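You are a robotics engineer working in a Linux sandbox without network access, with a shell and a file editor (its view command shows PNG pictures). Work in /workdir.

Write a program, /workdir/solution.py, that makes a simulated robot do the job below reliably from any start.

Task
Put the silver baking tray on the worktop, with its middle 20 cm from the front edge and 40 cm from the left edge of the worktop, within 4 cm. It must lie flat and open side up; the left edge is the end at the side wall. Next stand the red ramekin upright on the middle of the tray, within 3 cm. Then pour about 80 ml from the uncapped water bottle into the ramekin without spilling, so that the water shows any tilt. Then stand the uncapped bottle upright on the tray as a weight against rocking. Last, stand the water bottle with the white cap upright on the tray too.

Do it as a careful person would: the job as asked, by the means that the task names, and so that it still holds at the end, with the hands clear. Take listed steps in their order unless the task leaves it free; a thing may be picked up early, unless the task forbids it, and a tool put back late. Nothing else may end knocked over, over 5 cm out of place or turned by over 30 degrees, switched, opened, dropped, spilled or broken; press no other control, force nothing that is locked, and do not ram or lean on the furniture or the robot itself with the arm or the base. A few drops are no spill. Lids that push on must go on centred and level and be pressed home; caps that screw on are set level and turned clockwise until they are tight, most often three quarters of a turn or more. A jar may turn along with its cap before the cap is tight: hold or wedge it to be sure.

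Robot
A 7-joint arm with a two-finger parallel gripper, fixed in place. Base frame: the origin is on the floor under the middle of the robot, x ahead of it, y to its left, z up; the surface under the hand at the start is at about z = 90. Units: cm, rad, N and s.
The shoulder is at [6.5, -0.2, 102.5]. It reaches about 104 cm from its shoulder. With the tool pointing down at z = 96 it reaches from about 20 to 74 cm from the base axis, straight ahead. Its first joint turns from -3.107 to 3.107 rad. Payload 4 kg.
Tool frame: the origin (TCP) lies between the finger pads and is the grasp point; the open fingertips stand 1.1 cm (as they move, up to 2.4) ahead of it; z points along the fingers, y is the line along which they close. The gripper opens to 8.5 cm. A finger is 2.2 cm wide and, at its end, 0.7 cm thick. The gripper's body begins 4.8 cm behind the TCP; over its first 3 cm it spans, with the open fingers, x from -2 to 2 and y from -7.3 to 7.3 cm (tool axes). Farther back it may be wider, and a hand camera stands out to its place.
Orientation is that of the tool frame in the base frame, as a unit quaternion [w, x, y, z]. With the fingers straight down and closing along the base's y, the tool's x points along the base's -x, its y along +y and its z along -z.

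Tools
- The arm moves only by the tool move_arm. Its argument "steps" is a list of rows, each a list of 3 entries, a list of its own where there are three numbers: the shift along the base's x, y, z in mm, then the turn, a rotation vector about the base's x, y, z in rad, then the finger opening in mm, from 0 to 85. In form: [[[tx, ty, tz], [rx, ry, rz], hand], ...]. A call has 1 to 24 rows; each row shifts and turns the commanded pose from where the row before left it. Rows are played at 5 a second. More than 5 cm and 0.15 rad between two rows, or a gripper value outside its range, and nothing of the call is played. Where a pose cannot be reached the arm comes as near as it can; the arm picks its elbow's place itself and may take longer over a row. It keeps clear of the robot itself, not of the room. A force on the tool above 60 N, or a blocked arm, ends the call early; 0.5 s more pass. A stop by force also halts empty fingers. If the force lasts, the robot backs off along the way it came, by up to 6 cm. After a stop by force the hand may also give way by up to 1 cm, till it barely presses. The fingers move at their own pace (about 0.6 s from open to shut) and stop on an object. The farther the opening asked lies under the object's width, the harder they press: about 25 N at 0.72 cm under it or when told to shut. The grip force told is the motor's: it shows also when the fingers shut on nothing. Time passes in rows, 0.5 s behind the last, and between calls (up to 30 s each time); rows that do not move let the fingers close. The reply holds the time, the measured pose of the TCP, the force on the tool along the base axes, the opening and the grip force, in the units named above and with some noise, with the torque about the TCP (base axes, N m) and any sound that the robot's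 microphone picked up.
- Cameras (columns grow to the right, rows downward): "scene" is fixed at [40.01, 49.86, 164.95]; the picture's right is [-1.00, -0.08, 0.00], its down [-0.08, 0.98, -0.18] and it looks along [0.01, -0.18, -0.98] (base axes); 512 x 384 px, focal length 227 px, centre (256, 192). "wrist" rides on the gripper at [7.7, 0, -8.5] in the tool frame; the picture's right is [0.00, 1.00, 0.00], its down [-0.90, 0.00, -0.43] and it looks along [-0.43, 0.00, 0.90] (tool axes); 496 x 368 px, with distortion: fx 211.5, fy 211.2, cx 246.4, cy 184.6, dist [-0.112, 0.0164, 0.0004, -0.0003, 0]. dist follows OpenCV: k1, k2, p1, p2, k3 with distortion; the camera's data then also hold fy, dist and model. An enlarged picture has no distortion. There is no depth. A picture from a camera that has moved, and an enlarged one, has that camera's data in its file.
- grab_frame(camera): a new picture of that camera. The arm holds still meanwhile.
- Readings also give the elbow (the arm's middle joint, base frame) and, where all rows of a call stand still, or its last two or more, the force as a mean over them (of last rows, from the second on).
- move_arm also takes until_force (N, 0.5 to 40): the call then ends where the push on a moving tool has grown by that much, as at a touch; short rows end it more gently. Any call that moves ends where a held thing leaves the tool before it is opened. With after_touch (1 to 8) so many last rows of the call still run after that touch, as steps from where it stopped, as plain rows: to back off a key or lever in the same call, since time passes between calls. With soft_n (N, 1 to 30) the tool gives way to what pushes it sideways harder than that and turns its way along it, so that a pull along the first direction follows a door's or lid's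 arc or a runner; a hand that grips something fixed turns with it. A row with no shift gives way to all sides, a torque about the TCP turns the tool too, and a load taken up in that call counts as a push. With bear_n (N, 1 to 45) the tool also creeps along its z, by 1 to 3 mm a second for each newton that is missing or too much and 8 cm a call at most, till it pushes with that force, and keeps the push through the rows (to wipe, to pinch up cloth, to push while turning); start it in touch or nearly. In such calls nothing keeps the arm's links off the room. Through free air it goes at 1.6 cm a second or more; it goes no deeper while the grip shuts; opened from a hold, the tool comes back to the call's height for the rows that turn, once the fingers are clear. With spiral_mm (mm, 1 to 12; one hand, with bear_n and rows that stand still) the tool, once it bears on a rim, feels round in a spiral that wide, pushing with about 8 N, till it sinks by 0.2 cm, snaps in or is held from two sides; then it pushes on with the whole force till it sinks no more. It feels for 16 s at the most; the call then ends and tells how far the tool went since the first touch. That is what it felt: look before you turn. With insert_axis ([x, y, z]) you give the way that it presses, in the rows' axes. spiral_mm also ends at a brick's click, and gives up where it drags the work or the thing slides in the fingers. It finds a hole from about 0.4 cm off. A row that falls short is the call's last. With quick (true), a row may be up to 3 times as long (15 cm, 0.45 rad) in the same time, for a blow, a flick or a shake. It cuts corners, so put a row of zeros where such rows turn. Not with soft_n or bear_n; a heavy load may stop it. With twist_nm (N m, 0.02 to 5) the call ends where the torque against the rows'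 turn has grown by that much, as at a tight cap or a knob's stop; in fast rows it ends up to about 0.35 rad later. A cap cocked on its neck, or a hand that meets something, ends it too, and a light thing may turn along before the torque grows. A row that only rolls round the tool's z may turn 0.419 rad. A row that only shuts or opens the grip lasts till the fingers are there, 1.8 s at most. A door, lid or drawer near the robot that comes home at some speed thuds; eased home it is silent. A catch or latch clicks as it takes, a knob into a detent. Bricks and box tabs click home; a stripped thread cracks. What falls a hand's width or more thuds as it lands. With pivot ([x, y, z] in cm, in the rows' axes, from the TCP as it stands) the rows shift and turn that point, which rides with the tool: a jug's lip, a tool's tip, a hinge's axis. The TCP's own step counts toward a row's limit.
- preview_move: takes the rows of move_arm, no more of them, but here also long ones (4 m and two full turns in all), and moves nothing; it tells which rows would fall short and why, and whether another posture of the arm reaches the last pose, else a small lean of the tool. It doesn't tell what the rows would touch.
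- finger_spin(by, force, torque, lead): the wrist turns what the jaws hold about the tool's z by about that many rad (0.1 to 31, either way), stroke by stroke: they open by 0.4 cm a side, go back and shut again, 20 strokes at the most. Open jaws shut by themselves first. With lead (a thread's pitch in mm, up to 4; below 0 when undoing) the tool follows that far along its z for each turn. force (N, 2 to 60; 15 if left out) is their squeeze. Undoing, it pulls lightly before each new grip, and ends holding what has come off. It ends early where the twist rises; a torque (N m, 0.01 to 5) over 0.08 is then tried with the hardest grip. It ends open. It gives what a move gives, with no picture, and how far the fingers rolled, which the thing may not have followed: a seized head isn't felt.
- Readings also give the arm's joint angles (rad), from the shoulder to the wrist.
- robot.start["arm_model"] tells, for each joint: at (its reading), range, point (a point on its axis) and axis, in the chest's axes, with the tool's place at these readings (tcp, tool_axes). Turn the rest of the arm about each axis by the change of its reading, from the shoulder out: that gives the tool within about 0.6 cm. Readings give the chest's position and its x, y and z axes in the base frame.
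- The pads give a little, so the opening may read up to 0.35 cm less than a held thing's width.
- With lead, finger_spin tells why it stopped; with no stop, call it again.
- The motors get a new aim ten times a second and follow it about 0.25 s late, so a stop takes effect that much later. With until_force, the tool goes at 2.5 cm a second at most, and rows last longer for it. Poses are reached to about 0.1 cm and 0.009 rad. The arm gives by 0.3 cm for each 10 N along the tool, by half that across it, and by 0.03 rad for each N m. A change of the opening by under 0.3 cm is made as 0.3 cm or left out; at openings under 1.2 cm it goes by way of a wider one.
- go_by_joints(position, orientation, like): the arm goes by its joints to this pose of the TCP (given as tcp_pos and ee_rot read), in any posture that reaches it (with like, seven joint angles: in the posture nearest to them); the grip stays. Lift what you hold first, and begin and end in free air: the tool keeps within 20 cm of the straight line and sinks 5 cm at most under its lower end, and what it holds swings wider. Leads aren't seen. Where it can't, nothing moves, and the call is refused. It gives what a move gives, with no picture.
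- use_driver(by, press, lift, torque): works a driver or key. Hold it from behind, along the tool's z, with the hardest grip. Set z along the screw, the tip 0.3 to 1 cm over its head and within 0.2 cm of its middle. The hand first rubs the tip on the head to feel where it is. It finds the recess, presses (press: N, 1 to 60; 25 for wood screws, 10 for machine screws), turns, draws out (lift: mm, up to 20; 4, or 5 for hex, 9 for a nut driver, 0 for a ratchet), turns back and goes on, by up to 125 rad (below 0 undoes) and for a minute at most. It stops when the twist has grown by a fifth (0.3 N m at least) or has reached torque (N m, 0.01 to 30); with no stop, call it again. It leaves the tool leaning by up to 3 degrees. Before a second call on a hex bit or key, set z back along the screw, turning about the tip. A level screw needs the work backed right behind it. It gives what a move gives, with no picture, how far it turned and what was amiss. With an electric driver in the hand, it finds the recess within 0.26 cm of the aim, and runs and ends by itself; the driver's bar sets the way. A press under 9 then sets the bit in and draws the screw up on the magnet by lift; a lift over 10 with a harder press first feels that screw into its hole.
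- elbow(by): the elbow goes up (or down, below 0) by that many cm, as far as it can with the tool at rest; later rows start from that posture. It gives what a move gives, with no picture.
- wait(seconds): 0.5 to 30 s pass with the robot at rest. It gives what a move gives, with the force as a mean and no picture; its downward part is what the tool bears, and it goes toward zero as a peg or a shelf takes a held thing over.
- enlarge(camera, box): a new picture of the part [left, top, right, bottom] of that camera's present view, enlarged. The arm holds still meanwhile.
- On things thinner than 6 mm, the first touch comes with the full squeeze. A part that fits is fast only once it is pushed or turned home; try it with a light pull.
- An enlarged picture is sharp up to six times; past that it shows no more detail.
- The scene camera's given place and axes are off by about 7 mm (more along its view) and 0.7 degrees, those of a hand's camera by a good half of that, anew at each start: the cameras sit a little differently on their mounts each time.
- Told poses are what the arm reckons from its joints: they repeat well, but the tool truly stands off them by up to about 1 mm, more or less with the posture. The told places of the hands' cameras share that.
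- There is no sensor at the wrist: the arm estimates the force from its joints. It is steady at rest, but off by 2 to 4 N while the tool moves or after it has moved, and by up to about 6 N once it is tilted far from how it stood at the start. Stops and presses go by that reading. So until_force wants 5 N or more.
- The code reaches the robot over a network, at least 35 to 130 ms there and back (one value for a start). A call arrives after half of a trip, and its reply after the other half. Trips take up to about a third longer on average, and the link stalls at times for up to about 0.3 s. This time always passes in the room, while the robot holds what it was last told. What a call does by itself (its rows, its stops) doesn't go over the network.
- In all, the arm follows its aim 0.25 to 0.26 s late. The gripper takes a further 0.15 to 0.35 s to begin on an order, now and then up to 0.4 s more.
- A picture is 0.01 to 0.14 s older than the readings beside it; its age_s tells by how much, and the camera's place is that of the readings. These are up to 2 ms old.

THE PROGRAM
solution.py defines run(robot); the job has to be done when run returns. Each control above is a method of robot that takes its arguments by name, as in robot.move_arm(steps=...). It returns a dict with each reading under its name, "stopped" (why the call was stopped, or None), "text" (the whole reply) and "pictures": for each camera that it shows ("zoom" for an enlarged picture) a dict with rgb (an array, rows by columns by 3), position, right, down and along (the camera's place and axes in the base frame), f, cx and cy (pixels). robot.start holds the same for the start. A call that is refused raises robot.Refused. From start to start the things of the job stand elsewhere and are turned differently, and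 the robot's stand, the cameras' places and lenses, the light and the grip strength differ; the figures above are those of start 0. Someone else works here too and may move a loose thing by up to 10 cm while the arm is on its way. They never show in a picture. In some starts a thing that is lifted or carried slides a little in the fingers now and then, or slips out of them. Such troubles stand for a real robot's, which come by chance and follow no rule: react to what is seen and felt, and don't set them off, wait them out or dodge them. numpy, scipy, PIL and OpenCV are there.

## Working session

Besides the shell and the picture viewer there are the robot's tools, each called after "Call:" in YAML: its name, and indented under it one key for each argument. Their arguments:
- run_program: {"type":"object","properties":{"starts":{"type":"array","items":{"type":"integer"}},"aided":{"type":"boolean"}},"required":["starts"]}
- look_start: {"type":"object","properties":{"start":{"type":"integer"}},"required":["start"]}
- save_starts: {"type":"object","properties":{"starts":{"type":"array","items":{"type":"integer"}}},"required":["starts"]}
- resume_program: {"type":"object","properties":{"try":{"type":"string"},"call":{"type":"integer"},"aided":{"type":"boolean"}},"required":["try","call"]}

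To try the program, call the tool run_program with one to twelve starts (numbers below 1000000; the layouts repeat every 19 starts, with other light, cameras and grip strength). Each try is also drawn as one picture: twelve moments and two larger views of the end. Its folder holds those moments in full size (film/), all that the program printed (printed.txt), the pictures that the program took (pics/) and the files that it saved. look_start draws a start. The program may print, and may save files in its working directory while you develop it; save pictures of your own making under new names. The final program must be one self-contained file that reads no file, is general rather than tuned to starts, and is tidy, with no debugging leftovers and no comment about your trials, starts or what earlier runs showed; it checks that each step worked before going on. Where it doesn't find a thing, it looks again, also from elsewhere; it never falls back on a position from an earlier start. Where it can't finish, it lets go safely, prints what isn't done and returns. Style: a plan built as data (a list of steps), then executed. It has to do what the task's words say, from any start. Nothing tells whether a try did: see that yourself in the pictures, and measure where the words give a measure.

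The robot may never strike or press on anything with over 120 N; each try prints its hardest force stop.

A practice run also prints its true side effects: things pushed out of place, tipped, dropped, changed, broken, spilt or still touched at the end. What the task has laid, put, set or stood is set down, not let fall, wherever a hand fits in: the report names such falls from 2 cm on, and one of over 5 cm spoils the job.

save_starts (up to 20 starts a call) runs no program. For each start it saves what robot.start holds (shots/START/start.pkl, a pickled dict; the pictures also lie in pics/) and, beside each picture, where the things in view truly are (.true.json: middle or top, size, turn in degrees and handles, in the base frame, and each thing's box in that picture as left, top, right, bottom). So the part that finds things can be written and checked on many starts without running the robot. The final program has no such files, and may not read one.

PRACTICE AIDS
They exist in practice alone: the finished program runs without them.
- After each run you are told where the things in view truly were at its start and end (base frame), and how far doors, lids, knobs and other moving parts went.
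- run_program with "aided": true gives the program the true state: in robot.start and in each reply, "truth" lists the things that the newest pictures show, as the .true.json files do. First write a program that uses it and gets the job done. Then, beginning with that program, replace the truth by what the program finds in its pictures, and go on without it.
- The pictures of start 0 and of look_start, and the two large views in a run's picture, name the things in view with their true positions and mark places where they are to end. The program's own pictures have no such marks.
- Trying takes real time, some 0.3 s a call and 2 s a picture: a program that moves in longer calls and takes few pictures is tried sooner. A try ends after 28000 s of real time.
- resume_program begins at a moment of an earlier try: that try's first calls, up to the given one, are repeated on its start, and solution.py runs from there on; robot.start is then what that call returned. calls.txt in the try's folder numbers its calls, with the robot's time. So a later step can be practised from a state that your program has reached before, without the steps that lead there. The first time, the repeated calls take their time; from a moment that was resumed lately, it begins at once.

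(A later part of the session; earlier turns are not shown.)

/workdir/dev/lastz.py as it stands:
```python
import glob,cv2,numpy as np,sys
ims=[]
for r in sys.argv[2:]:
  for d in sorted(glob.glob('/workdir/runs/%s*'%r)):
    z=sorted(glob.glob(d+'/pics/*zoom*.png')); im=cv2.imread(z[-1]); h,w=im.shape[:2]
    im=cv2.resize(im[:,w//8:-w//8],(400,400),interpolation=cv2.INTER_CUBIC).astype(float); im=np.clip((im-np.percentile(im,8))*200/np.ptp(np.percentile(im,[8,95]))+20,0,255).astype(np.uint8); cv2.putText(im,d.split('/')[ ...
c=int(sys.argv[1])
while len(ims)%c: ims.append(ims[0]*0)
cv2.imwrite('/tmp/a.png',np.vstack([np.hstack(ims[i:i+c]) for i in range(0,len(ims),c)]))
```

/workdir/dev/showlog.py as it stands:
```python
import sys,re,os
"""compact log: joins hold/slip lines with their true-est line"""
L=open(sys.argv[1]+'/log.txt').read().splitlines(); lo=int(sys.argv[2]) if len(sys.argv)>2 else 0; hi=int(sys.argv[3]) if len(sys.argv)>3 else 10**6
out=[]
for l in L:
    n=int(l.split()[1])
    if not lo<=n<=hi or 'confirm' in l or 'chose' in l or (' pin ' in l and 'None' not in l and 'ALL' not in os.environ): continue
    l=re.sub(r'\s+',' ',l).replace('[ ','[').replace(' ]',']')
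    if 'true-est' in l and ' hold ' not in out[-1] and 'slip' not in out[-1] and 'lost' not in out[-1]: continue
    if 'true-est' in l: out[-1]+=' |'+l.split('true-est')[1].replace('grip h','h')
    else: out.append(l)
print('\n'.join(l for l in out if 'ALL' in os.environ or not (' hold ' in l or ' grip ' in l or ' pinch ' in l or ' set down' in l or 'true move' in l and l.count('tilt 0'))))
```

```bash
cd /workdir && ls dev runs | head -120 && wc -l dev/p*.py
```

```text
dev:
__pycache__
build.py
c1.py
c10.py
c11.py
c12.py
c2.py
c3.py
c4.py
c5.py
c6.py
c7.py
c8.py
c9.py
cal.pkl
cal.py
col.py
data.py
devlog.py
e1.py
e10.py
e2.py
e3.py
e4.py
e5.py
e6.py
e7.py
e8.py
e9.py
h1.py
h2.py
h3.py
h4.py
h5.py
h6.py
h7.py
h8.py
held.py
kin1.py
l1.py
l2.py
lastz.py
lib.py
m0.png
m1.py
m18.png
m2.py
m3.py
m9.png
mast.py
mont.py
mont2.py
old_p1.py
old_p2.py
old_p4.py
p1_base.py
p2_find.py
p3_arm.py
p4_job.py
pics.py
plan_rand.py
plan_sim.py
prof.py
ref.pkl
resume.py
runlog.py
s1.py
s2.py
s3.py
s4.py
s5.py
s6.py
s7.py
s8.py
s9.py
show.py
showlog.py
solution_0915_dev.py
sv.py
t.png
tile.py
viz.py
w.png
w1.py
w2.py
w3.py
w4.py
weir.py
x_base.py
x_flow.py
x_pour.py
x_pour2.py
x_pour3.py

runs:
002_start9
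003_start9
004_start0
005_start0
006_start0
007_start0
008_start0
009_start0
010_start20
010_start21
010_start22
010_start23
011_start38
011_start39
011_start40
012_start38
013_start38
013_start39
014_start38
015_start40
015_start41
015_start42
015_start43
015_start44
  209 dev/p1_base.py
  406 dev/p2_find.py
  141 dev/p3_arm.py
  766 dev/p4_job.py
    7 dev/pics.py
   27 dev/plan_rand.py
   62 dev/plan_sim.py
   11 dev/prof.py
 1629 total
```

```bash
cd /workdir && cat dev/p4_job.py
```

```text
from p3_arm import *  #DEV


# ---------------------------------------------------------------- water

SLICE = 0.02
SLICE_HEIGHTS = np.arange(0.15, BOTTLE_HEIGHT, SLICE)
SLICE_RADII = np.interp(SLICE_HEIGHTS, *BOTTLE_PROFILE.T) - BOTTLE_WALL
HEAD = 0.45     # a steady stream runs while the water stands this high over the lip


def volume_at(level):
    """The ml in an upright bottle that is filled to this height."""
    return float(np.interp(level, SLICE_HEIGHTS, np.cumsum(np.pi * SLICE_RADII ** 2) * SLICE))


def kept_at(tilt):
    """The ml that stay in the bottle at this tilt."""
    t = np.radians(tilt)
    surface = ((BOTTLE_HEIGHT - SLICE_HEIGHTS) * np.cos(t) + HEAD) / np.sin(t) - SLICE_RADII[-1]
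    fill = np.clip(surface / SLICE_RADII, -1, 1)
    return float((SLICE_RADII ** 2 * (np.arccos(-fill) + fill * np.sqrt(1 - fill ** 2))).sum() * SLICE)


@dataclass
class Water:
    """What is known of the water, in ml."""
    full: float                     # in the bottle before any was poured
    poured: float = 0.0
    waterline_error: float = 0.0    # by how much the ramekin's waterline has read too high
    tilt_error: float = 0.0         # how many degrees more than reckoned the bottle has needed

    def tilt_for(self, poured):
        """The tilt at which so much has run out of the bottle."""
        tilts = np.arange(20.0, 95.0)
        return np.interp(poured, [self.full - kept_at(tilt) for tilt in tilts], tilts) + self.tilt_error

    def reckon(self, tilt, waterline, left):
        """Take the middle one of three measures: the bottle's tilt, the ramekin's waterline, what is left."""
        by_tilt = max(self.full - kept_at(tilt - self.tilt_error), self.poured)
        LOG('poured: tilt %.1f gives %.0f, waterline %.0f, bottle %.0f' % (tilt, by_tilt, waterline, self.full - left))  #DEV
        self.poured = max(np.median([by_tilt, waterline, self.full - left]), self.poured)
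        self.waterline_error += waterline - self.poured
        if by_tilt > self.poured:
            self.tilt_error += tilt - self.tilt_for(self.poured)


# ---------------------------------------------------------------- the workplace

class Scene:
    """Where the worktop and the things on it were last seen."""

    def __init__(self):
        self.inward = self.along = self.front = self.left = None
        self.tray = self.tray_azimuth = None
        self.feet = {}          # of the ramekin and the bottles, by name
        self.views = []

    def set_front_edge(self, inward, front):
        self.inward, self.along, self.front = inward, np.cross(inward, UP), front

    def point(self, along, inward, height=0.0):
        """The point so far to the robot's right, behind the front edge and above the worktop."""
        return self.along * along + self.inward * (self.front + inward) + UP * (WORKTOP + height)

    @property
    def tray_goal(self):
        return self.point(self.left + TRAY_FROM_LEFT, TRAY_FROM_FRONT)

    def set_tray(self, middle, azimuth):
        """Keeps the long side's direction that points to the right."""
        self.tray = middle
        self.tray_azimuth = azimuth_of(heading(azimuth) * np.sign(heading(azimuth) @ self.along))

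    def tray_point(self, along, across):
        """A point of the tray's floor."""
        shift = along * heading(self.tray_azimuth) + across * heading(self.tray_azimuth + 90)
        return self.tray + shift + UP * TRAY_FLOOR

    def within_rim(self, points):
        """How far points lie within the tray's outer edge; below 0 outside of it."""
        along, across = ((points - self.tray) @ heading(self.tray_azimuth + a) for a in (0, 90))
        return np.minimum(TRAY_LENGTH / 2 - np.abs(along), TRAY_WIDTH / 2 - np.abs(across))

    def grounded(self, point):
        return flat(point) + UP * (WORKTOP + TRAY_FLOOR * (self.within_rim(point) > 2.0))

    def obstacles(self, *but):
        return {name: (foot, *size_of(name)) for name, foot in self.feet.items() if name not in but}

    def locate(self, views):
        """Find all the things in these views; returns what is missing, or None."""
        middle = self.point(10, 15)
        tray = find_tray(views, middle, 50)
        if tray is None:
            return "the tray"
        self.set_tray(*tray)
        ramekin = find_ramekin(views, middle, 55)
        if ramekin is None:
            return "the ramekin"
        bottles = [self.grounded(foot) for foot in find_bottles(views, middle, 55, least=0.36)
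                   if length(flat(foot)) < REACH and has_clear_shoulder(views, foot)][:2]
        caps = np.array([cap_whiteness(views, foot) for foot in bottles])
        if len(bottles) != 2 or not (caps.max() > 0.4 and caps.max() - caps.min() > 0.2):
            return "the two bottles"
        self.feet = {RAMEKIN: self.grounded(ramekin), UNCAPPED: bottles[caps.argmin()], CAPPED: bottles[caps.argmax()]}
        self.views = views
        return None

    def confirm(self, name, view):
        """Look closely at a thing; it must stand about where it was seen before."""
        foot = self.feet[name]
        found = [find_ramekin([view], foot, 4)] if name == RAMEKIN else find_bottles([view], foot, 4, least=0.3)
        found = [place for place in found if place is not None and length(place - foot) < 2.0]
        if not found:
            raise Trouble(f"the {name} is no longer where it was")
        LOG('  confirm', name, found[0] - foot, find_ramekin.dbg if name == RAMEKIN else find_bottles.dbg[0])  #DEV
        self.feet[name] = found[0]

    def standing_room(self, name, near):
        """The nearest place at which a thing stands clear of the others, the tray's rim and the front edge."""
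        radius = size_of(name)[0]
        spots = grid(near, 15, 0.5).reshape(-1, 3)
        free = np.abs(self.within_rim(spots) - 0.9) > radius + 1.4
        free &= spots @ self.inward > self.front + radius
        for foot, other_radius, _ in self.obstacles(name).values():
            free &= length(flat(spots - foot)) > radius + other_radius + 1.5
        return spots[np.where(free, length(spots - near), np.inf).argmin()] if free.any() else near

    def spots_aside(self, name):
        """Places of bare worktop out of the tray's way, the best first: near the thing and far from the others."""
        plane = grid(flat(self.feet[name]) + UP * WORKTOP, 36, 1.0)
        wood = np.nan_to_num([view.sample(woodness(view), plane) for view in self.views]).max(0) > 0.6
        from_here = length(flat(plane - self.feet[name]))
        from_others = np.min([length(flat(plane - foot)) for foot, _, _ in self.obstacles(name).values()], 0)
        free = ndimage.minimum_filter(wood | (from_here < size_of(name)[0] + 1), 9)
        free &= (plane - self.tray_goal) @ self.along > TRAY_LENGTH / 2 + 7
        free &= (self.within_rim(plane) < -7) & (plane @ self.inward > self.front + 6)
        free &= (from_here > 3) & (from_others > 10)
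        cost = from_here - 1.5 * np.minimum(from_others, 20)
        spots, cost = (values[::3, ::3][free[::3, ::3]] for values in (plane, cost))
        return list(spots[np.argsort(cost)][:20])


def size_of(name):
    """A thing's radius and height."""
    return (RAMEKIN_RADIUS, RAMEKIN_HEIGHT) if name == RAMEKIN else (BOTTLE_RADIUS, BOTTLE_HEIGHT + 0.4)


@dataclass
class Load:
    """A thing in the fingers. Its foot and axis are in the tool frame."""
    name: str
    gripped: tuple          # foot and axis as the fingers shut
    seen: tuple             # the same as the picture showed them then; None for the ramekin
    way: list               # (foot, azimuth) of the places it was carried through
    slip: np.ndarray = field(default_factory=lambda: np.zeros(5))

    @property
    def foot(self):
        return displace(*self.gripped, self.slip)[0]

    @property
    def axis(self):
        return displace(*self.gripped, self.slip)[1]

    @property
    def has_slid_far(self):
        return (np.abs(self.slip[[0, 1, 3]]) > [2.0, 1.2, 8.0]).any()

    @property
    def spheres(self):
        heights = [2] if self.name == RAMEKIN else range(2, 19, 4)
        return np.array([[*(self.foot + height * self.axis), size_of(self.name)[0]] for height in heights])

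    def pose(self, foot, azimuth, tilt=0.0):
        """The tool's pose that puts the thing's foot here."""
        forward, _, down = self.axis * [1, 1, -1]
        axes = tool_axes(azimuth, np.degrees(np.arctan2(down, forward)) + tilt)
        return Pose(foot - axes @ self.foot, axes)


# ---------------------------------------------------------------- the robot at work

# Lookouts: to the robot's right, behind the front edge, above the worktop, turned to the left, pitch
FROM_ABOVE = (2, 3, 37, 0, 64)
FROM_THE_RIGHT = (34, -17, 28, 15, 28)
FROM_ELSEWHERE = [(42, -3, 28, 43, 32), (20, 3, 36, -10, 58), (-8, 16, 32, -10, 66), (24, -8, 32, 15, 42)]
TO_THE_LEFT = [(-13, 9, 32, 65, 58), (-20, 16, 30, 50, 58), (-32, 10, 30, 80, 55)]


def side_azimuths(point, off_radial=60):
    """Directions for a level hand at this point; the arm reaches best across its own radius."""
    return azimuth_of(point) + off_radial + np.array([0, -7, 7, -14, 14, -22, 22, -30, 30, -40])


class Job:
    """What the robot knows, what it holds and what it can do."""

    def __init__(self, robot):
        self.robot, self.arm, self.camera, self.scene = robot, Arm(robot), Camera(), Scene()
        self.first_view = View(robot.start["pictures"]["wrist"], self.camera)
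        lens, tool = self.first_view.told, self.arm.pose
        self.tool_from_lens = Pose(lens.to_local(tool.position), lens.axes.T @ tool.axes)
        self.load = self.water = None
        self.way_out = []           # poses by which the empty hand backs away from a thing

    # ---- looking

    def look(self, mask_hand=True):
        return View(self.robot.grab_frame(camera="wrist")["pictures"]["wrist"], self.camera, mask_hand)

    def look_at_bottle(self, name):
        view, mount = self.look(mask_hand=False), self.tool_from_lens
        return BottleSight(view, Pose(view.told.to_room(mount.position), view.told.axes @ mount.axes), name == CAPPED)

    def look_past_the_mouth(self):
        """The upper middle of the picture, enlarged: it shows the ramekin while the bottle pours."""
        height, width = self.first_view.light.shape
        reply = self.robot.enlarge(camera="wrist", box=[width // 4, 0, width * 3 // 4, height // 2])
        return View(reply["pictures"]["zoom"], self.camera, mask_hand=False)

    def views_from(self, poses):
        for pose in poses:
            try:
                self.arm.travel(pose)
            except Trouble as trouble:
                print("Skipped a view:", trouble)
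            else:
                yield self.look()

    def lookouts(self, *places):
        facing = azimuth_of(self.scene.inward)
        return [Pose(self.scene.point(*place[:3]), tool_axes(facing + place[3], place[4])) for place in places]

    def leave_start(self):
        """Swing out from under the robot's mast, which stands to its left, and rise above the bottles."""
        start = self.arm.pose
        ahead = length(flat(start.position)) * heading(min(azimuth_of(start.position), 45))
        heights = start.position[2], max(start.position[2], SAFE_HEIGHT + 4)
        self.arm.play([Pose(ahead + UP * height, start.axes) for height in heights], 15, 30)

    def find_worktop(self):
        """Find the front edge, then the left one; the same views serve to calibrate the camera."""
        scene, views = self.scene, [self.first_view]
        middle = flat(self.arm.pose.position) + UP * WORKTOP
        balance_colours(self.camera, views)
        around = self.views_from(Pose(32 * heading(a) + UP * (WORKTOP + 36), tool_axes(a, 62))
                                 for a in azimuth_of(middle) + np.array([0, 35, -35, 70, -70]))
        while not (edge := find_front_edge(views, middle)):
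            if (view := next(around, None)) is None:
                raise Trouble("the worktop's front edge is not in sight")
            views.append(view)
            balance_colours(self.camera, views)
        scene.set_front_edge(*edge)
        middle = scene.point(0, 15)
        views += self.views_from(self.lookouts(FROM_THE_RIGHT, FROM_ABOVE))
        for view in self.views_from(self.lookouts(*TO_THE_LEFT)):
            views.append(view)
            balance_colours(self.camera, views)
            calibrate(self.camera, views, middle)
            overhead = [v for v in views if (v.position - scene.point(0, 0)) @ scene.inward > 0]
            scene.set_front_edge(*(find_front_edge(overhead, middle) or edge))
            scene.left = find_left_edge(overhead, middle, scene.inward, scene.front)
            if scene.left is not None:
                LOG('worktop', scene.point(scene.left, 0), azimuth_of(scene.inward), self.camera.dbg)  #DEV
                return
        raise Trouble("the worktop's left edge is not in sight")

    def survey(self):
        """Find the things afresh, from more places until all of them are seen."""
        views, missing = [], "anything"
        for view in self.views_from(self.lookouts(FROM_ABOVE, FROM_THE_RIGHT, *FROM_ELSEWHERE)):
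            views = views[-2:] + [view]
            if len(views) > 1 and (missing := self.scene.locate(views)) is None:
                LOG('survey', len(views), 'tray', self.scene.tray[:2], round(self.scene.tray_azimuth, 1), *[f[:2] for f in self.scene.feet.values()], np.array(find_bottles.dbg), '%.2f' % find_ramekin.dbg)  #DEV
                return
            LOG('! survey misses', missing) if len(views) > 1 else 0  #DEV
        raise Trouble(f"could not find {missing}")

    # ---- choosing a way

    def easiest(self, options, what):
        """The first choice with the most room for hand and joints.

        An option is a choice and the sweeps it takes, each as (poses, spheres, obstacles).
        """
        best, best_ease, in_the_way = None, 0, []
        for choice, *sweeps in options:
            room, nearest = min(((gap, name) for sweep in sweeps for name, gap in gaps(*sweep).items()),
                                default=(np.inf, None))
            ease = min(room / 3.0, 1)
            if ease < 0.1:
                in_the_way.append(nearest)
            elif ease > best_ease:
                tested = [pose for poses, _, _ in sweeps for pose in poses[::len(poses) // 4 + 1] + poses[-1:]]
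                ease *= np.clip(min(self.arm.posture(pose)[1] for pose in tested) / 0.3, 0, 1)
                if ease > best_ease:
                    best, best_ease = choice, ease
            if best_ease == 1:
                break
        if best is None:
            raise Blocked(f"there is no room to {what}", max(in_the_way, key=in_the_way.count, default=None))
        LOG('  chose', what, '%.2f' % best_ease)  #DEV
        return best

    def perch(self, pose):
        """A pose at safe height over this one; drawn in if it is out of reach there, or aside if near the mast."""
< truncated lines 309-439 >
...e, self.look())
        self.way_out = self.from_the_side(before_grip(azimuth, 0))[-2:]
        arm.follow(self.way_out[0], speed=12)
        for distance in (9.0, 6.0, 4.0):
            scene.confirm(name, self.look())
            arm.follow(before_grip(azimuth, distance), speed=8)
        for distance in (2.0, 0.0):
            self.pin_bottle(name)
            arm.follow(before_grip(azimuth, distance), speed=6)
        self.pin_bottle(name)
        self.squeeze_bottle()
        self.lift(name, azimuth, self.pin_bottle(name))

    def pin_bottle(self, name):
        """The foot and axis that a bottle shows which stands close before the fingers or between them."""
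        sight = self.look_at_bottle(name)
        seen = sight.place(sight.tool.to_local(self.scene.feet[name]), UP @ sight.tool.axes)
        LOG('  pin %.2f' % sight.dbg, None if seen is None else sight.tool.to_room(seen[0]) - self.scene.feet[name]); self.sight = sight  #DEV
        if seen is None:
            raise Trouble(f"the {name} is no longer before the fingers")
        return seen

    def squeeze_bottle(self):
        """Find the opening that holds the bottle firmly and does not crush it."""
        opening = 57.0
        for _ in range(TRIES):
            gap, force = self.arm.grip(opening)
            LOG('  grip', round(opening, 1), gap, force)  #DEV
            if not 5.4 < gap < 6.6:
                break
            if abs(force - BOTTLE_GRIP_FORCE) < 3:
                return
            self.arm.grip(opening + 5)      # the fingers make no small steps
            opening += (force - BOTTLE_GRIP_FORCE) / 3.8
        raise Trouble("the fingers got no firm hold of the bottle")

    def check_hold(self):
        """See how the bottle sits in the fingers now, and allow for it from here on; returns the sight."""
        load = self.load
        sight = self.look_at_bottle(load.name)
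        slip = sight.slip(*load.seen, load.slip)
        if slip is None or not self.arm.holds_something:
            LOG('! lost %.2f' % sight.dbg); HELD(self, sight)  #DEV
            raise HoldLost(f"the {load.name} is not where it should be in the fingers")
        LOG('! slip' if (abs(slip - load.slip) > [.3, .3, 1, 2, 1]).any() else '  hold', '%.2f' % sight.dbg, slip[[0, 1, 3]])  #DEV
        load.slip = slip
        HELD(self, sight)  #DEV
        return sight

    # ---- carrying

    def take(self, name):
        if self.load is None and name == RAMEKIN:
            self.take_ramekin()
        elif self.load is None:
            self.take_bottle(name)
        elif self.load.name != name:
            raise Trouble(f"the hand still holds the {self.load.name}")

    def lift(self, name, azimuth, seen):
        foot, tool = self.scene.feet[name], self.arm.pose
        centred = [1, 1, 1] if name == RAMEKIN else [1, 0, 1]
        self.load = Load(name, (tool.to_local(foot) * centred, UP @ tool.axes), seen, [(foot + UP * LIFT, azimuth)])
        if seen: HELD(self, self.sight, True)  #DEV
        self.carry_to(*self.load.way[0])
        if self.load.has_slid_far:
            raise Trouble(f"the {name} slid in the fingers as it was lifted")

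    def carry_options(self, foot, azimuth, *then):
        """Ways to bring the load's foot over this place, straight or round by one side, with sweeps to follow."""
        load, (start, start_azimuth) = self.load, self.load.way[-1]
        end = flat(foot) + UP * (WORKTOP + LIFT)
        spheres = np.vstack([hand_spheres(self.arm.opening), load.spheres])
        sideways = heading(azimuth_of(end - start) + 90)
        for detour in (0, 5, -5, 10, -10, 15, -15):
            way = [((start + end) / 2 + detour * sideways, (start_azimuth + azimuth) / 2), (end, azimuth)]
            poses = [load.pose(*place) for place in load.way[-1:] + way]
            yield way, (poses, spheres, self.scene.obstacles(load.name)), *then

    def carry_to(self, foot, azimuth):
        """Take the load there. A bottle goes in short legs, and is raised again where it has slid down."""
        load, arm = self.load, self.arm
        if load.name == RAMEKIN:
            arm.follow(load.pose(foot, azimuth), speed=8, spin=20)
            return
        for _ in range(20):
            here, aim = arm.pose.to_room(load.foot), load.pose(foot, azimuth)
            if length(foot - here) < 0.7 and length(turn_between(aim.axes, arm.pose.axes)) < 0.04:
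                return
            facing = azimuth_of(arm.pose.axes[:, 2])
            part = 0.0 if here[2] < foot[2] - 1.0 else 1 / np.ceil(length(foot - here) / 9 + 1e-6)
            leg = flat(here + part * (foot - here)) + UP * foot[2]
            arm.follow(load.pose(leg, facing + part * ((azimuth - facing + 180) % 360 - 180)), speed=8, spin=20)
            try:
                self.check_hold()
            except HoldLost:
                arm.follow(arm.pose.moved(UP * 2.0), speed=5)   # a bottle that drags sits askew in the fingers
                self.check_hold()
        raise HoldLost(f"the {load.name} keeps sliding in the fingers")

    def carry(self, way):
        for place in way:
            self.carry_to(*place)
            self.load.way.append(place)

    def set_down(self):
        """Lower the load straight down till it stands, and take the hand away."""
        load, arm = self.load, self.arm
        foot = self.scene.grounded(arm.pose.to_room(load.foot))
        down = arm.pose.moved(foot - arm.pose.to_room(load.foot))
        for force in (6, 8, 10):
            before = arm.pose.position[2]
            touched = arm.feel(down.moved(-UP * 1.5), force)
            if not touched or arm.pose.position[2] < down.position[2] + 0.5 or before - arm.pose.position[2] < 0.4:
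                break
        LOG('  set down', force, arm.pose.position - down.position, arm.reading['contact_force'])  #DEV
        self.scene.feet[load.name] = foot
        self.way_out = self.way_out_from(load.name, arm.pose)
        self.withdraw()

    def bring(self, name, spots):
        """Stand a thing on the first of these spots that can be reached with ease."""
        self.take(name)
        load, hand = self.load, hand_spheres(HALF_OPEN if name == RAMEKIN else OPEN)

        def options():
            for spot in spots:
                for azimuth in [load.way[-1][1]] if name == RAMEKIN else side_azimuths(spot):
                    down = load.pose(spot, azimuth)
                    leave = [down, *self.way_out_from(name, down)], hand, self.scene.obstacles(name)
                    yield from self.carry_options(spot, azimuth, leave)

        self.carry(self.easiest(options(), f"set down the {name}"))
        self.set_down()

    def set_aside(self, name):
        self.bring(name, self.scene.spots_aside(name))

    def let_go(self, trouble):
        """Take the load back the way it came or, if it is not held well, stand it down close by."""
        load, arm = self.load, self.arm
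        if load is None:
            self.withdraw()
        elif not arm.holds_something:
            self.way_out = self.way_out_from(load.name, arm.pose)
            self.withdraw()
        elif isinstance(trouble, HoldLost):
            here = arm.pose.to_room(load.foot)
            arm.play([arm.pose.moved(self.scene.standing_room(load.name, here) - here)], 5, 10)
            self.set_down()
        else:
            try:
                self.carry(load.way[::-1])
            except Trouble as more_trouble:
                self.let_go(HoldLost(more_trouble))
            else:
                self.set_down()

    # ---- pouring

    def pouring_pose(self, azimuth, tilt):
        """The lip comes over the ramekin as the bottle tilts, as low as the bottle's side allows."""
        ramekin, ahead, t = self.scene.feet[RAMEKIN], heading(azimuth), np.radians(tilt)
        axis, under = ahead * np.sin(t) + UP * np.cos(t), ahead * np.cos(t) - UP * np.sin(t)
        side = SLICE_HEIGHTS[:, None] * axis + (SLICE_RADII[:, None] + 0.2) * under
        foot = -(np.interp(tilt, [0, 55], [10.0, 0.7]) + side[-1] @ ahead)
        over_tray = WORKTOP + np.interp(tilt, [0, 40], [LIFT, TRAY_HEIGHT + 0.6])
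        over_ramekin = ramekin[2] + RAMEKIN_HEIGHT + 0.8
        floor = np.interp(foot + side @ ahead + RAMEKIN_RADIUS, [-2.5, -0.7], [over_tray, over_ramekin])
        return self.load.pose(flat(ramekin) + foot * ahead + UP * (floor - side[:, 2]).max(), azimuth, tilt)

    def present_tilt(self, azimuth):
        axis = self.arm.pose.axes @ self.load.axis
        return np.degrees(np.arctan2(axis @ heading(azimuth), axis[2]))

    def tilt_to(self, azimuth, end, rate):
        """Tilt the bottle at this rate (degrees/s)."""
        start = self.present_tilt(azimuth)
        tilts = np.linspace(start, end, int(abs(end - start) / rate * ROWS_A_SECOND) + 2)[1:]
        self.arm.follow(*(self.pouring_pose(azimuth, tilt) for tilt in tilts), speed=12, spin=35)

    def gauge(self):
        """The ml in the bottle, which is held upright."""
        self.arm.wait(1.5)
        sight = self.check_hold()
        foot, axis = displace(*self.load.seen, self.load.slip)
        level = water_level(sight.view, sight.tool.to_room(foot), sight.tool.axes @ axis)
        LOG('  level %.2f' % level, '%.0f ml' % volume_at(level), '%.0f/%.0f' % (1e4 * water_level.dbg[1].max(), 1e4 * water_level.dbg[1][abs(water_level.dbg[0] - level) > .4].max()))  #DEV
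        return volume_at(level)

    def aim_at_ramekin(self, azimuth):
        """Tilt halfway, from where the ramekin shows through the bottle, and see that it stands there."""
        self.tilt_to(azimuth, 45, 20)
        seen = find_far_rim(self.check_hold().view, self.scene.feet[RAMEKIN])
        LOG('  ramekin', None if seen is None else seen - self.scene.feet[RAMEKIN], '%.2f' % find_far_rim.dbg)  #DEV
        if seen is None:
            raise Trouble("the ramekin is not under the bottle's mouth")
        self.scene.feet[RAMEKIN] = seen

    def pour_in_steps(self, azimuth):
        """Keep a stream running till the waterline or the tilt says enough; returns the two.

        The stream starts at once, for a trickle would creep back along the bottle and drip beside the ramekin.
        """
        water = self.water
        aim = waterline = water.poured
        steepest = 0.0
        while waterline < WATER_ML - 4 and aim < WATER_ML + 8:
            aim += np.clip((WATER_ML - max(waterline, aim - 15)) / 3, 4, 9)
            self.tilt_to(azimuth, water.tilt_for(aim), 15)
            self.check_hold()
            steepest = max(steepest, self.present_tilt(azimuth))
            seen = ramekin_water(self.look_past_the_mouth(), self.scene.feet[RAMEKIN])
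            LOG('  aim %.0f tilt %.1f model %.0f' % (aim, self.present_tilt(azimuth), water.full - kept_at(self.present_tilt(azimuth))), 'water', seen and round(seen), np.array(ramekin_water.dbg[:3]))  #DEV
            if seen is not None:
                waterline = max(seen - water.waterline_error, water.poured)
        return steepest, waterline

    def pour_once(self, azimuth):
        if self.load.has_slid_far:
            raise Trouble("the bottle has slid too far to pour from it")
        try:
            self.aim_at_ramekin(azimuth)
            tilt, waterline = self.pour_in_steps(azimuth)
        finally:
            self.tilt_to(azimuth, min(self.present_tilt(azimuth), 55), 20)
            self.arm.wait(1)
            self.tilt_to(azimuth, 0, 20)
        self.water.reckon(tilt, waterline, self.gauge())

    def pour(self):
        scene = self.scene
        self.take(UNCAPPED)

        def options():
            for azimuth in side_azimuths(scene.feet[RAMEKIN], 52):
                poses = [self.pouring_pose(azimuth, tilt) for tilt in range(0, 90, 12)]
                tilting = poses, hand_spheres(self.arm.opening), scene.obstacles(UNCAPPED, RAMEKIN)
                yield from self.carry_options(poses[0].to_room(self.load.foot), azimuth, tilting)

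        way = self.easiest(options(), "pour")
        self.carry(way)
        self.water = self.water or Water(self.gauge())
        for _ in range(TRIES):
            self.pour_once(way[-1][1])
            if enough_water(self):
                return
        raise Trouble("too little water came out")


# ---------------------------------------------------------------- the plan

def tray_in_place(job):
    return length(job.scene.tray - job.scene.tray_goal) < 2.5


def ramekin_in_place(job):
    return length(flat(job.scene.feet[RAMEKIN] - job.scene.tray)) < 2.0


def enough_water(job):
    return job.water is not None and job.water.poured > WATER_ML - 9


def stand_on_tray(name, *spots):
    """The spots are given along and across the tray from its middle, the best one first."""
    return lambda job: job.bring(name, [job.scene.tray_point(*spot) for spot in spots])


def stands_on_tray(name):
    return lambda job: job.load is None and job.scene.within_rim(job.scene.feet[name]) > 4.0


@dataclass
class Step:
    words: str
    do: callable
    done: callable


PLAN = [
    Step("put the tray in its place", Job.slide_tray, tray_in_place),
    Step("stand the ramekin on the middle of the tray", stand_on_tray(RAMEKIN, (0, 0)), ramekin_in_place),
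    Step(f"pour {WATER_ML:.0f} ml into the ramekin", Job.pour, enough_water),
    Step("stand the uncapped bottle on the tray",
         stand_on_tray(UNCAPPED, (11.5, 6), (-11.5, -5), (-11.5, 5), (11.5, -6)), stands_on_tray(UNCAPPED)),
    Step("stand the capped bottle on the tray",
         stand_on_tray(CAPPED, (12, -6), (-11.5, -5), (11.5, 6), (-11.5, 5)), stands_on_tray(CAPPED)),
]


def attempt(job, words, do):
    """Do one thing. After trouble, get the hand free again and return the trouble."""
    LOG(words)  #DEV
    try:
        do(job)
    except Trouble as trouble:
        print(f"Could not yet {words}: {trouble}")
        LOG('  trouble:', trouble)  #DEV
        job.let_go(trouble)
        return trouble
    return None


def run(robot):
    """Do the first step that is not done, look again, and so on till all of them hold."""
    robot = SPY(robot)  #DEV
    job, undone, tries = Job(robot), PLAN, {step.words: 0 for step in PLAN}
    try:
        job.leave_start()
        job.find_worktop()
        while True:
            if job.load is None:
                job.survey()
            undone = [step for step in PLAN if not step.done(job)]
            if not undone or tries[undone[0].words] == TRIES:
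                break
            tries[undone[0].words] += 1
            trouble = attempt(job, undone[0].words, undone[0].do)
            if isinstance(trouble, Blocked) and trouble.by and job.scene.within_rim(job.scene.feet[trouble.by]) < 4.0:
                attempt(job, f"set the {trouble.by} aside", lambda _: job.set_aside(trouble.by))
    except Trouble as trouble:
        print("Giving up:", trouble)
    if job.load is not None:
        job.let_go(None)
    FINAL(job)  #DEV
    for step in undone:
        print("Not done:", step.words)
```

```bash
cd /workdir && sed -n 305,442p dev/p4_job.py
```

```text
        return best

    def perch(self, pose):
        """A pose at safe height over this one; drawn in if it is out of reach there, or aside if near the mast."""
        toward_robot = -heading(azimuth_of(pose.position))
        shifts = [distance * way for distance in (0, 5, 10, 15) for way in (toward_robot, np.cross(UP, toward_robot))]
        perches = [Pose(flat(pose.position) + shift + UP * SAFE_HEIGHT, pose.axes) for shift in shifts[1:]]
        return next((above for above in perches if self.arm.posture(above)[1] > 0.1), perches[0])

    def from_above(self, grip):
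        """The way out from a grip on a wall."""
        return [grip.moved(UP * 9), self.perch(grip)]

    def from_the_side(self, grip):
        """The way out from a grip on a bottle: straight back, then up."""
        azimuth = azimuth_of(grip.axes[:, 2])
        back = grip.moved(-12 * heading(azimuth) + UP)
        return [grip.moved(-6 * heading(azimuth)), back,
                Pose(flat(back.position) + UP * SAFE_HEIGHT, tool_axes(azimuth, 32))]

    def way_out_from(self, name, grip):
        return self.from_above(grip) if name == RAMEKIN else self.from_the_side(grip)

    def withdraw(self):
        """Open the fingers and take the hand away to a safe height."""
        arm, way = self.arm, self.way_out
        self.load, self.way_out = None, []
        if not way:
            return
        arm.grip(OPEN if arm.opening > HALF_OPEN else HALF_OPEN)
        try:
            arm.follow(way[0], speed=7)
            arm.opening = OPEN
            arm.follow(*way[1:])
        except Trouble as trouble:
            print("Leaving straight upward:", trouble)
            arm.opening = OPEN
            arm.play([Pose(flat(arm.pose.position) + UP * SAFE_HEIGHT, arm.pose.axes)], 7, 10)

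    # ---- gripping by a wall from above: tray and ramekin

    def hover(self, grip, height):
        self.way_out = self.from_above(grip)
        self.arm.opening = HALF_OPEN
        self.arm.follow(grip.moved(UP * height), speed=12)

    def pinch(self, grip, thickness):
        """Come down astride a thin wall and shut the fingers on it."""
        self.hover(grip, 4.5)
        if self.arm.play([grip], 2.5, 10.0, until_force=10):
            raise Trouble("the fingers met something on their way down")
        gap, _ = self.arm.grip(0)
        LOG('  pinch', gap)  #DEV
        if not thickness[0] < gap < thickness[1]:
            raise Trouble("the fingers did not shut on the wall")

    def slide_tray(self):
        """Pinch the front rim and slide the tray to its place: held there, it cannot be lifted flat."""
        scene, arm = self.scene, self.arm

        def rim_pose(middle, azimuth, offset):
            grip = middle + offset * heading(azimuth) - (TRAY_WIDTH / 2 - 0.5) * heading(azimuth + 90) + UP * 3.0
            return Pose(grip, tool_axes(azimuth + 180, 90))

        def options():
            square, shift = azimuth_of(scene.along), scene.tray_goal - scene.tray
            riding = [name for name, foot in scene.feet.items() if scene.within_rim(foot) > 2.0]
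            for offset in (0, -4, 4, -8):
                grip = rim_pose(scene.tray, scene.tray_azimuth, offset)
                reach = [grip, *self.from_above(grip)], hand_spheres(HALF_OPEN), scene.obstacles()
                rim = grip.to_local(scene.tray + UP + tray_outline(scene.tray_azimuth, -0.3))
                spheres = np.vstack([np.c_[rim, np.full(len(rim), 0.5)], hand_spheres(0)])
                for first in (scene.along * (shift @ scene.along), shift / 2, scene.inward * (shift @ scene.inward)):
                    way = [grip, *(rim_pose(scene.tray + part, square, offset) for part in (first, shift))]
                    yield way, reach, (way, spheres, scene.obstacles(*riding))

        arm.travel(self.perch(rim_pose(scene.tray, scene.tray_azimuth, 0)))
        seen = find_tray([self.look()], scene.tray, 3)
        if seen is None or length(seen[0] - scene.tray) > 2.0:
            raise Trouble("the tray is no longer where it was")
        LOG('  confirm tray', seen[0] - scene.tray, find_tray.dbg)  #DEV
        scene.set_tray(*seen)
        grip, *way = self.easiest(options(), "slide the tray")
        self.hover(grip, 9)
        self.pinch(grip, (0.5, 1.8))
        try:
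            arm.follow(*(pose.moved(UP * 0.3) for pose in (grip, *way)), way[-1], speed=7, spin=12)
        finally:
            self.way_out = self.from_above(arm.pose)
        self.withdraw()

    def take_ramekin(self):
        scene = self.scene

        def wall_pose(azimuth, side):
            axes = tool_axes(azimuth, 90)
            return Pose(scene.feet[RAMEKIN] + side * (RAMEKIN_RADIUS - 0.3) * axes[:, 1] + UP * 3.8, axes)

        def options():
            for swing in (90, 60, 120, 30, 0, -30, -60, -90):
                for side in (-1, 1):
                    choice = azimuth_of(scene.inward) + swing, side
                    grip = wall_pose(*choice)
                    yield choice, ([grip, *self.from_above(grip)], hand_spheres(HALF_OPEN), scene.obstacles(RAMEKIN))

        azimuth, side = self.easiest(options(), "grip the ramekin")
        self.arm.travel(self.perch(wall_pose(azimuth, side)))
        for height in (9, 4.5):
            scene.confirm(RAMEKIN, self.look())
            self.hover(wall_pose(azimuth, side), height)
        scene.confirm(RAMEKIN, self.look())
        self.pinch(wall_pose(azimuth, side), (0.4, 1.4))
        scene.confirm(RAMEKIN, self.look())
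        self.lift(RAMEKIN, azimuth, None)

    # ---- gripping from the side: bottles

    def take_bottle(self, name):
        """Come up to a bottle in short steps, looking after each whether it still stands there."""
        scene, arm = self.scene, self.arm
        lens = tool_axes(0.0, BOTTLE_GRIP_PITCH) @ self.tool_from_lens.to_local(self.camera.shift)
        short = np.clip(6.5 + lens[0], 0.0, 0.8)    # from 6.5 cm on, the camera has a fair view of the label

        def before_grip(azimuth, distance):
            return Pose(scene.feet[name] + UP * BOTTLE_GRIP_HEIGHT - (short + distance) * heading(azimuth),
                        tool_axes(azimuth, BOTTLE_GRIP_PITCH))

        def options():
            for choice in side_azimuths(scene.feet[name]):
                grip = before_grip(choice, 0)
                yield choice, ([grip, *self.from_the_side(grip)], hand_spheres(OPEN), scene.obstacles(name))

        azimuth = self.easiest(options(), f"grip the {name}")
        arm.travel(self.from_the_side(before_grip(azimuth, 0))[-1])
        scene.confirm(name, self.look())
        self.way_out = self.from_the_side(before_grip(azimuth, 0))[-2:]
        arm.follow(self.way_out[0], speed=12)
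        for distance in (9.0, 6.0, 4.0):
```

```bash
cd /workdir && python3 dev/showlog.py runs/040_start214 && python3 dev/lastz.py 5 040
```

```text
 18 7 worktop [-18.19 70.72 90.] 44.982957452752856 (135, np.float64(0.058002084480165195), array([0.22, -0.28, 0.32, -0.33, -0.17, 0.31]))
 31 11 survey 2 tray [46.76 53.25] -45.1 [35.25 26.7] [48.71 13.18] [69.65 13.78] [0.8 0.67] 0.33
 31 11 put the tray in its place
 67 26 survey 2 tray [24.41 56.11] -45.2 [35.22 26.71] [48.7 13.21] [69.64 13.81] [0.79 0.66] 0.33
 67 26 stand the ramekin on the middle of the tray
 76 32 trouble: the ramekin is no longer where it was
 93 39 survey 2 tray [24.4 56.13] -45.2 [40.98 21.15] [48.75 13.2] [69.65 13.84] [0.8 0.66] 0.36
 93 39 stand the ramekin on the middle of the tray
 136 60 survey 2 tray [24.4 56.12] -45.2 [24.44 56.36] [48.71 13.23] [69.64 13.81] [0.8 0.66] 0.27
 136 60 pour 80 ml into the ramekin
 171 96 level 14.62 400 ml 386/8
 174 98 ! slip 0.73 [-0.53 0.38 2.96] | [0.02 0.01 0.09] tilt 42 est 42.0 h 9.6
 174 98 ramekin [-0.06 -0.18 0.] 0.40
 178 101 aim 9 tilt 74.6 model 9 water 6 [0.8 0.92 0.1]
 179 104 aim 18 tilt 75.6 model 16 water 15 [0.8 1.12 0.1]
 180 107 aim 27 tilt 77.2 model 30 water 21 [0.8 1.26 0.12]
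 181 110 aim 36 tilt 77.5 model 34 water 39 [0.8 1.64 0.12]
 182 113 aim 45 tilt 78.4 model 44 water 48 [0.79 1.84 0.18]
 183 116 aim 54 tilt 79.1 model 53 water 59 [0.8 2.08 0.19]
 184 119 aim 61 tilt 79.7 model 61 water 69 [0.8 2.3 0.19]
 185 122 aim 65 tilt 80.1 model 67 water 74 [0.79 2.4 0.2]
 186 125 aim 69 tilt 79.9 model 65 water 83 [0.8 2.6 0.18]
 195 130 ! slip 0.47 [-1.06 1.82 14.28] | [0.03 -0.32 0.08] tilt 15 est 11.1 h 9.9
 195 130 level 16.84 439 ml 92/82
 195 130 poured: tilt 80.1 gives 67, waterline 83, bottle -39
 195 130 trouble: the bottle has slid too far to pour from it
 200 134 ! lost 0.42 | [0.01 -0.38 0.1] tilt 3 est 0.6 h 9.9
 203 136 ! lost 0.41 | [-0.08 -0.33 0.03] tilt 3 est 0.5 h 9.9
 231 145 survey 2 tray [24.44 56.07] -45.3 [24.49 56.24] [30.48 44.13] [69.63 13.81] [0.8 0.62] 0.30
 231 145 pour 80 ml into the ramekin
 263 175 ramekin [-0.06 -0.18 0.] 0.69
 266 178 aim 71 tilt 80.8 model 79 water 91 [0.8 2.78 0.18]
 267 181 aim 75 tilt 80.6 model 75 water 97 [0.8 2.9 0.18]
 276 186 level 11.40 312 ml 228/46
 276 186 poured: tilt 80.8 gives 79, waterline 81, bottle 88
 276 186 stand the uncapped bottle on the tray
 302 198 survey 2 tray [24.41 56.11] -45.1 [24.43 56.33] [36.93 52.47] [69.64 13.81] [0.8 0.62] 0.28
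 302 198 stand the capped bottle on the tray
 367 244 survey 2 tray [24.44 56.13] -45.1 [24.48 56.32] [36.93 52.51] [28.96 43.73] [0.74 0.63] 0.24
```

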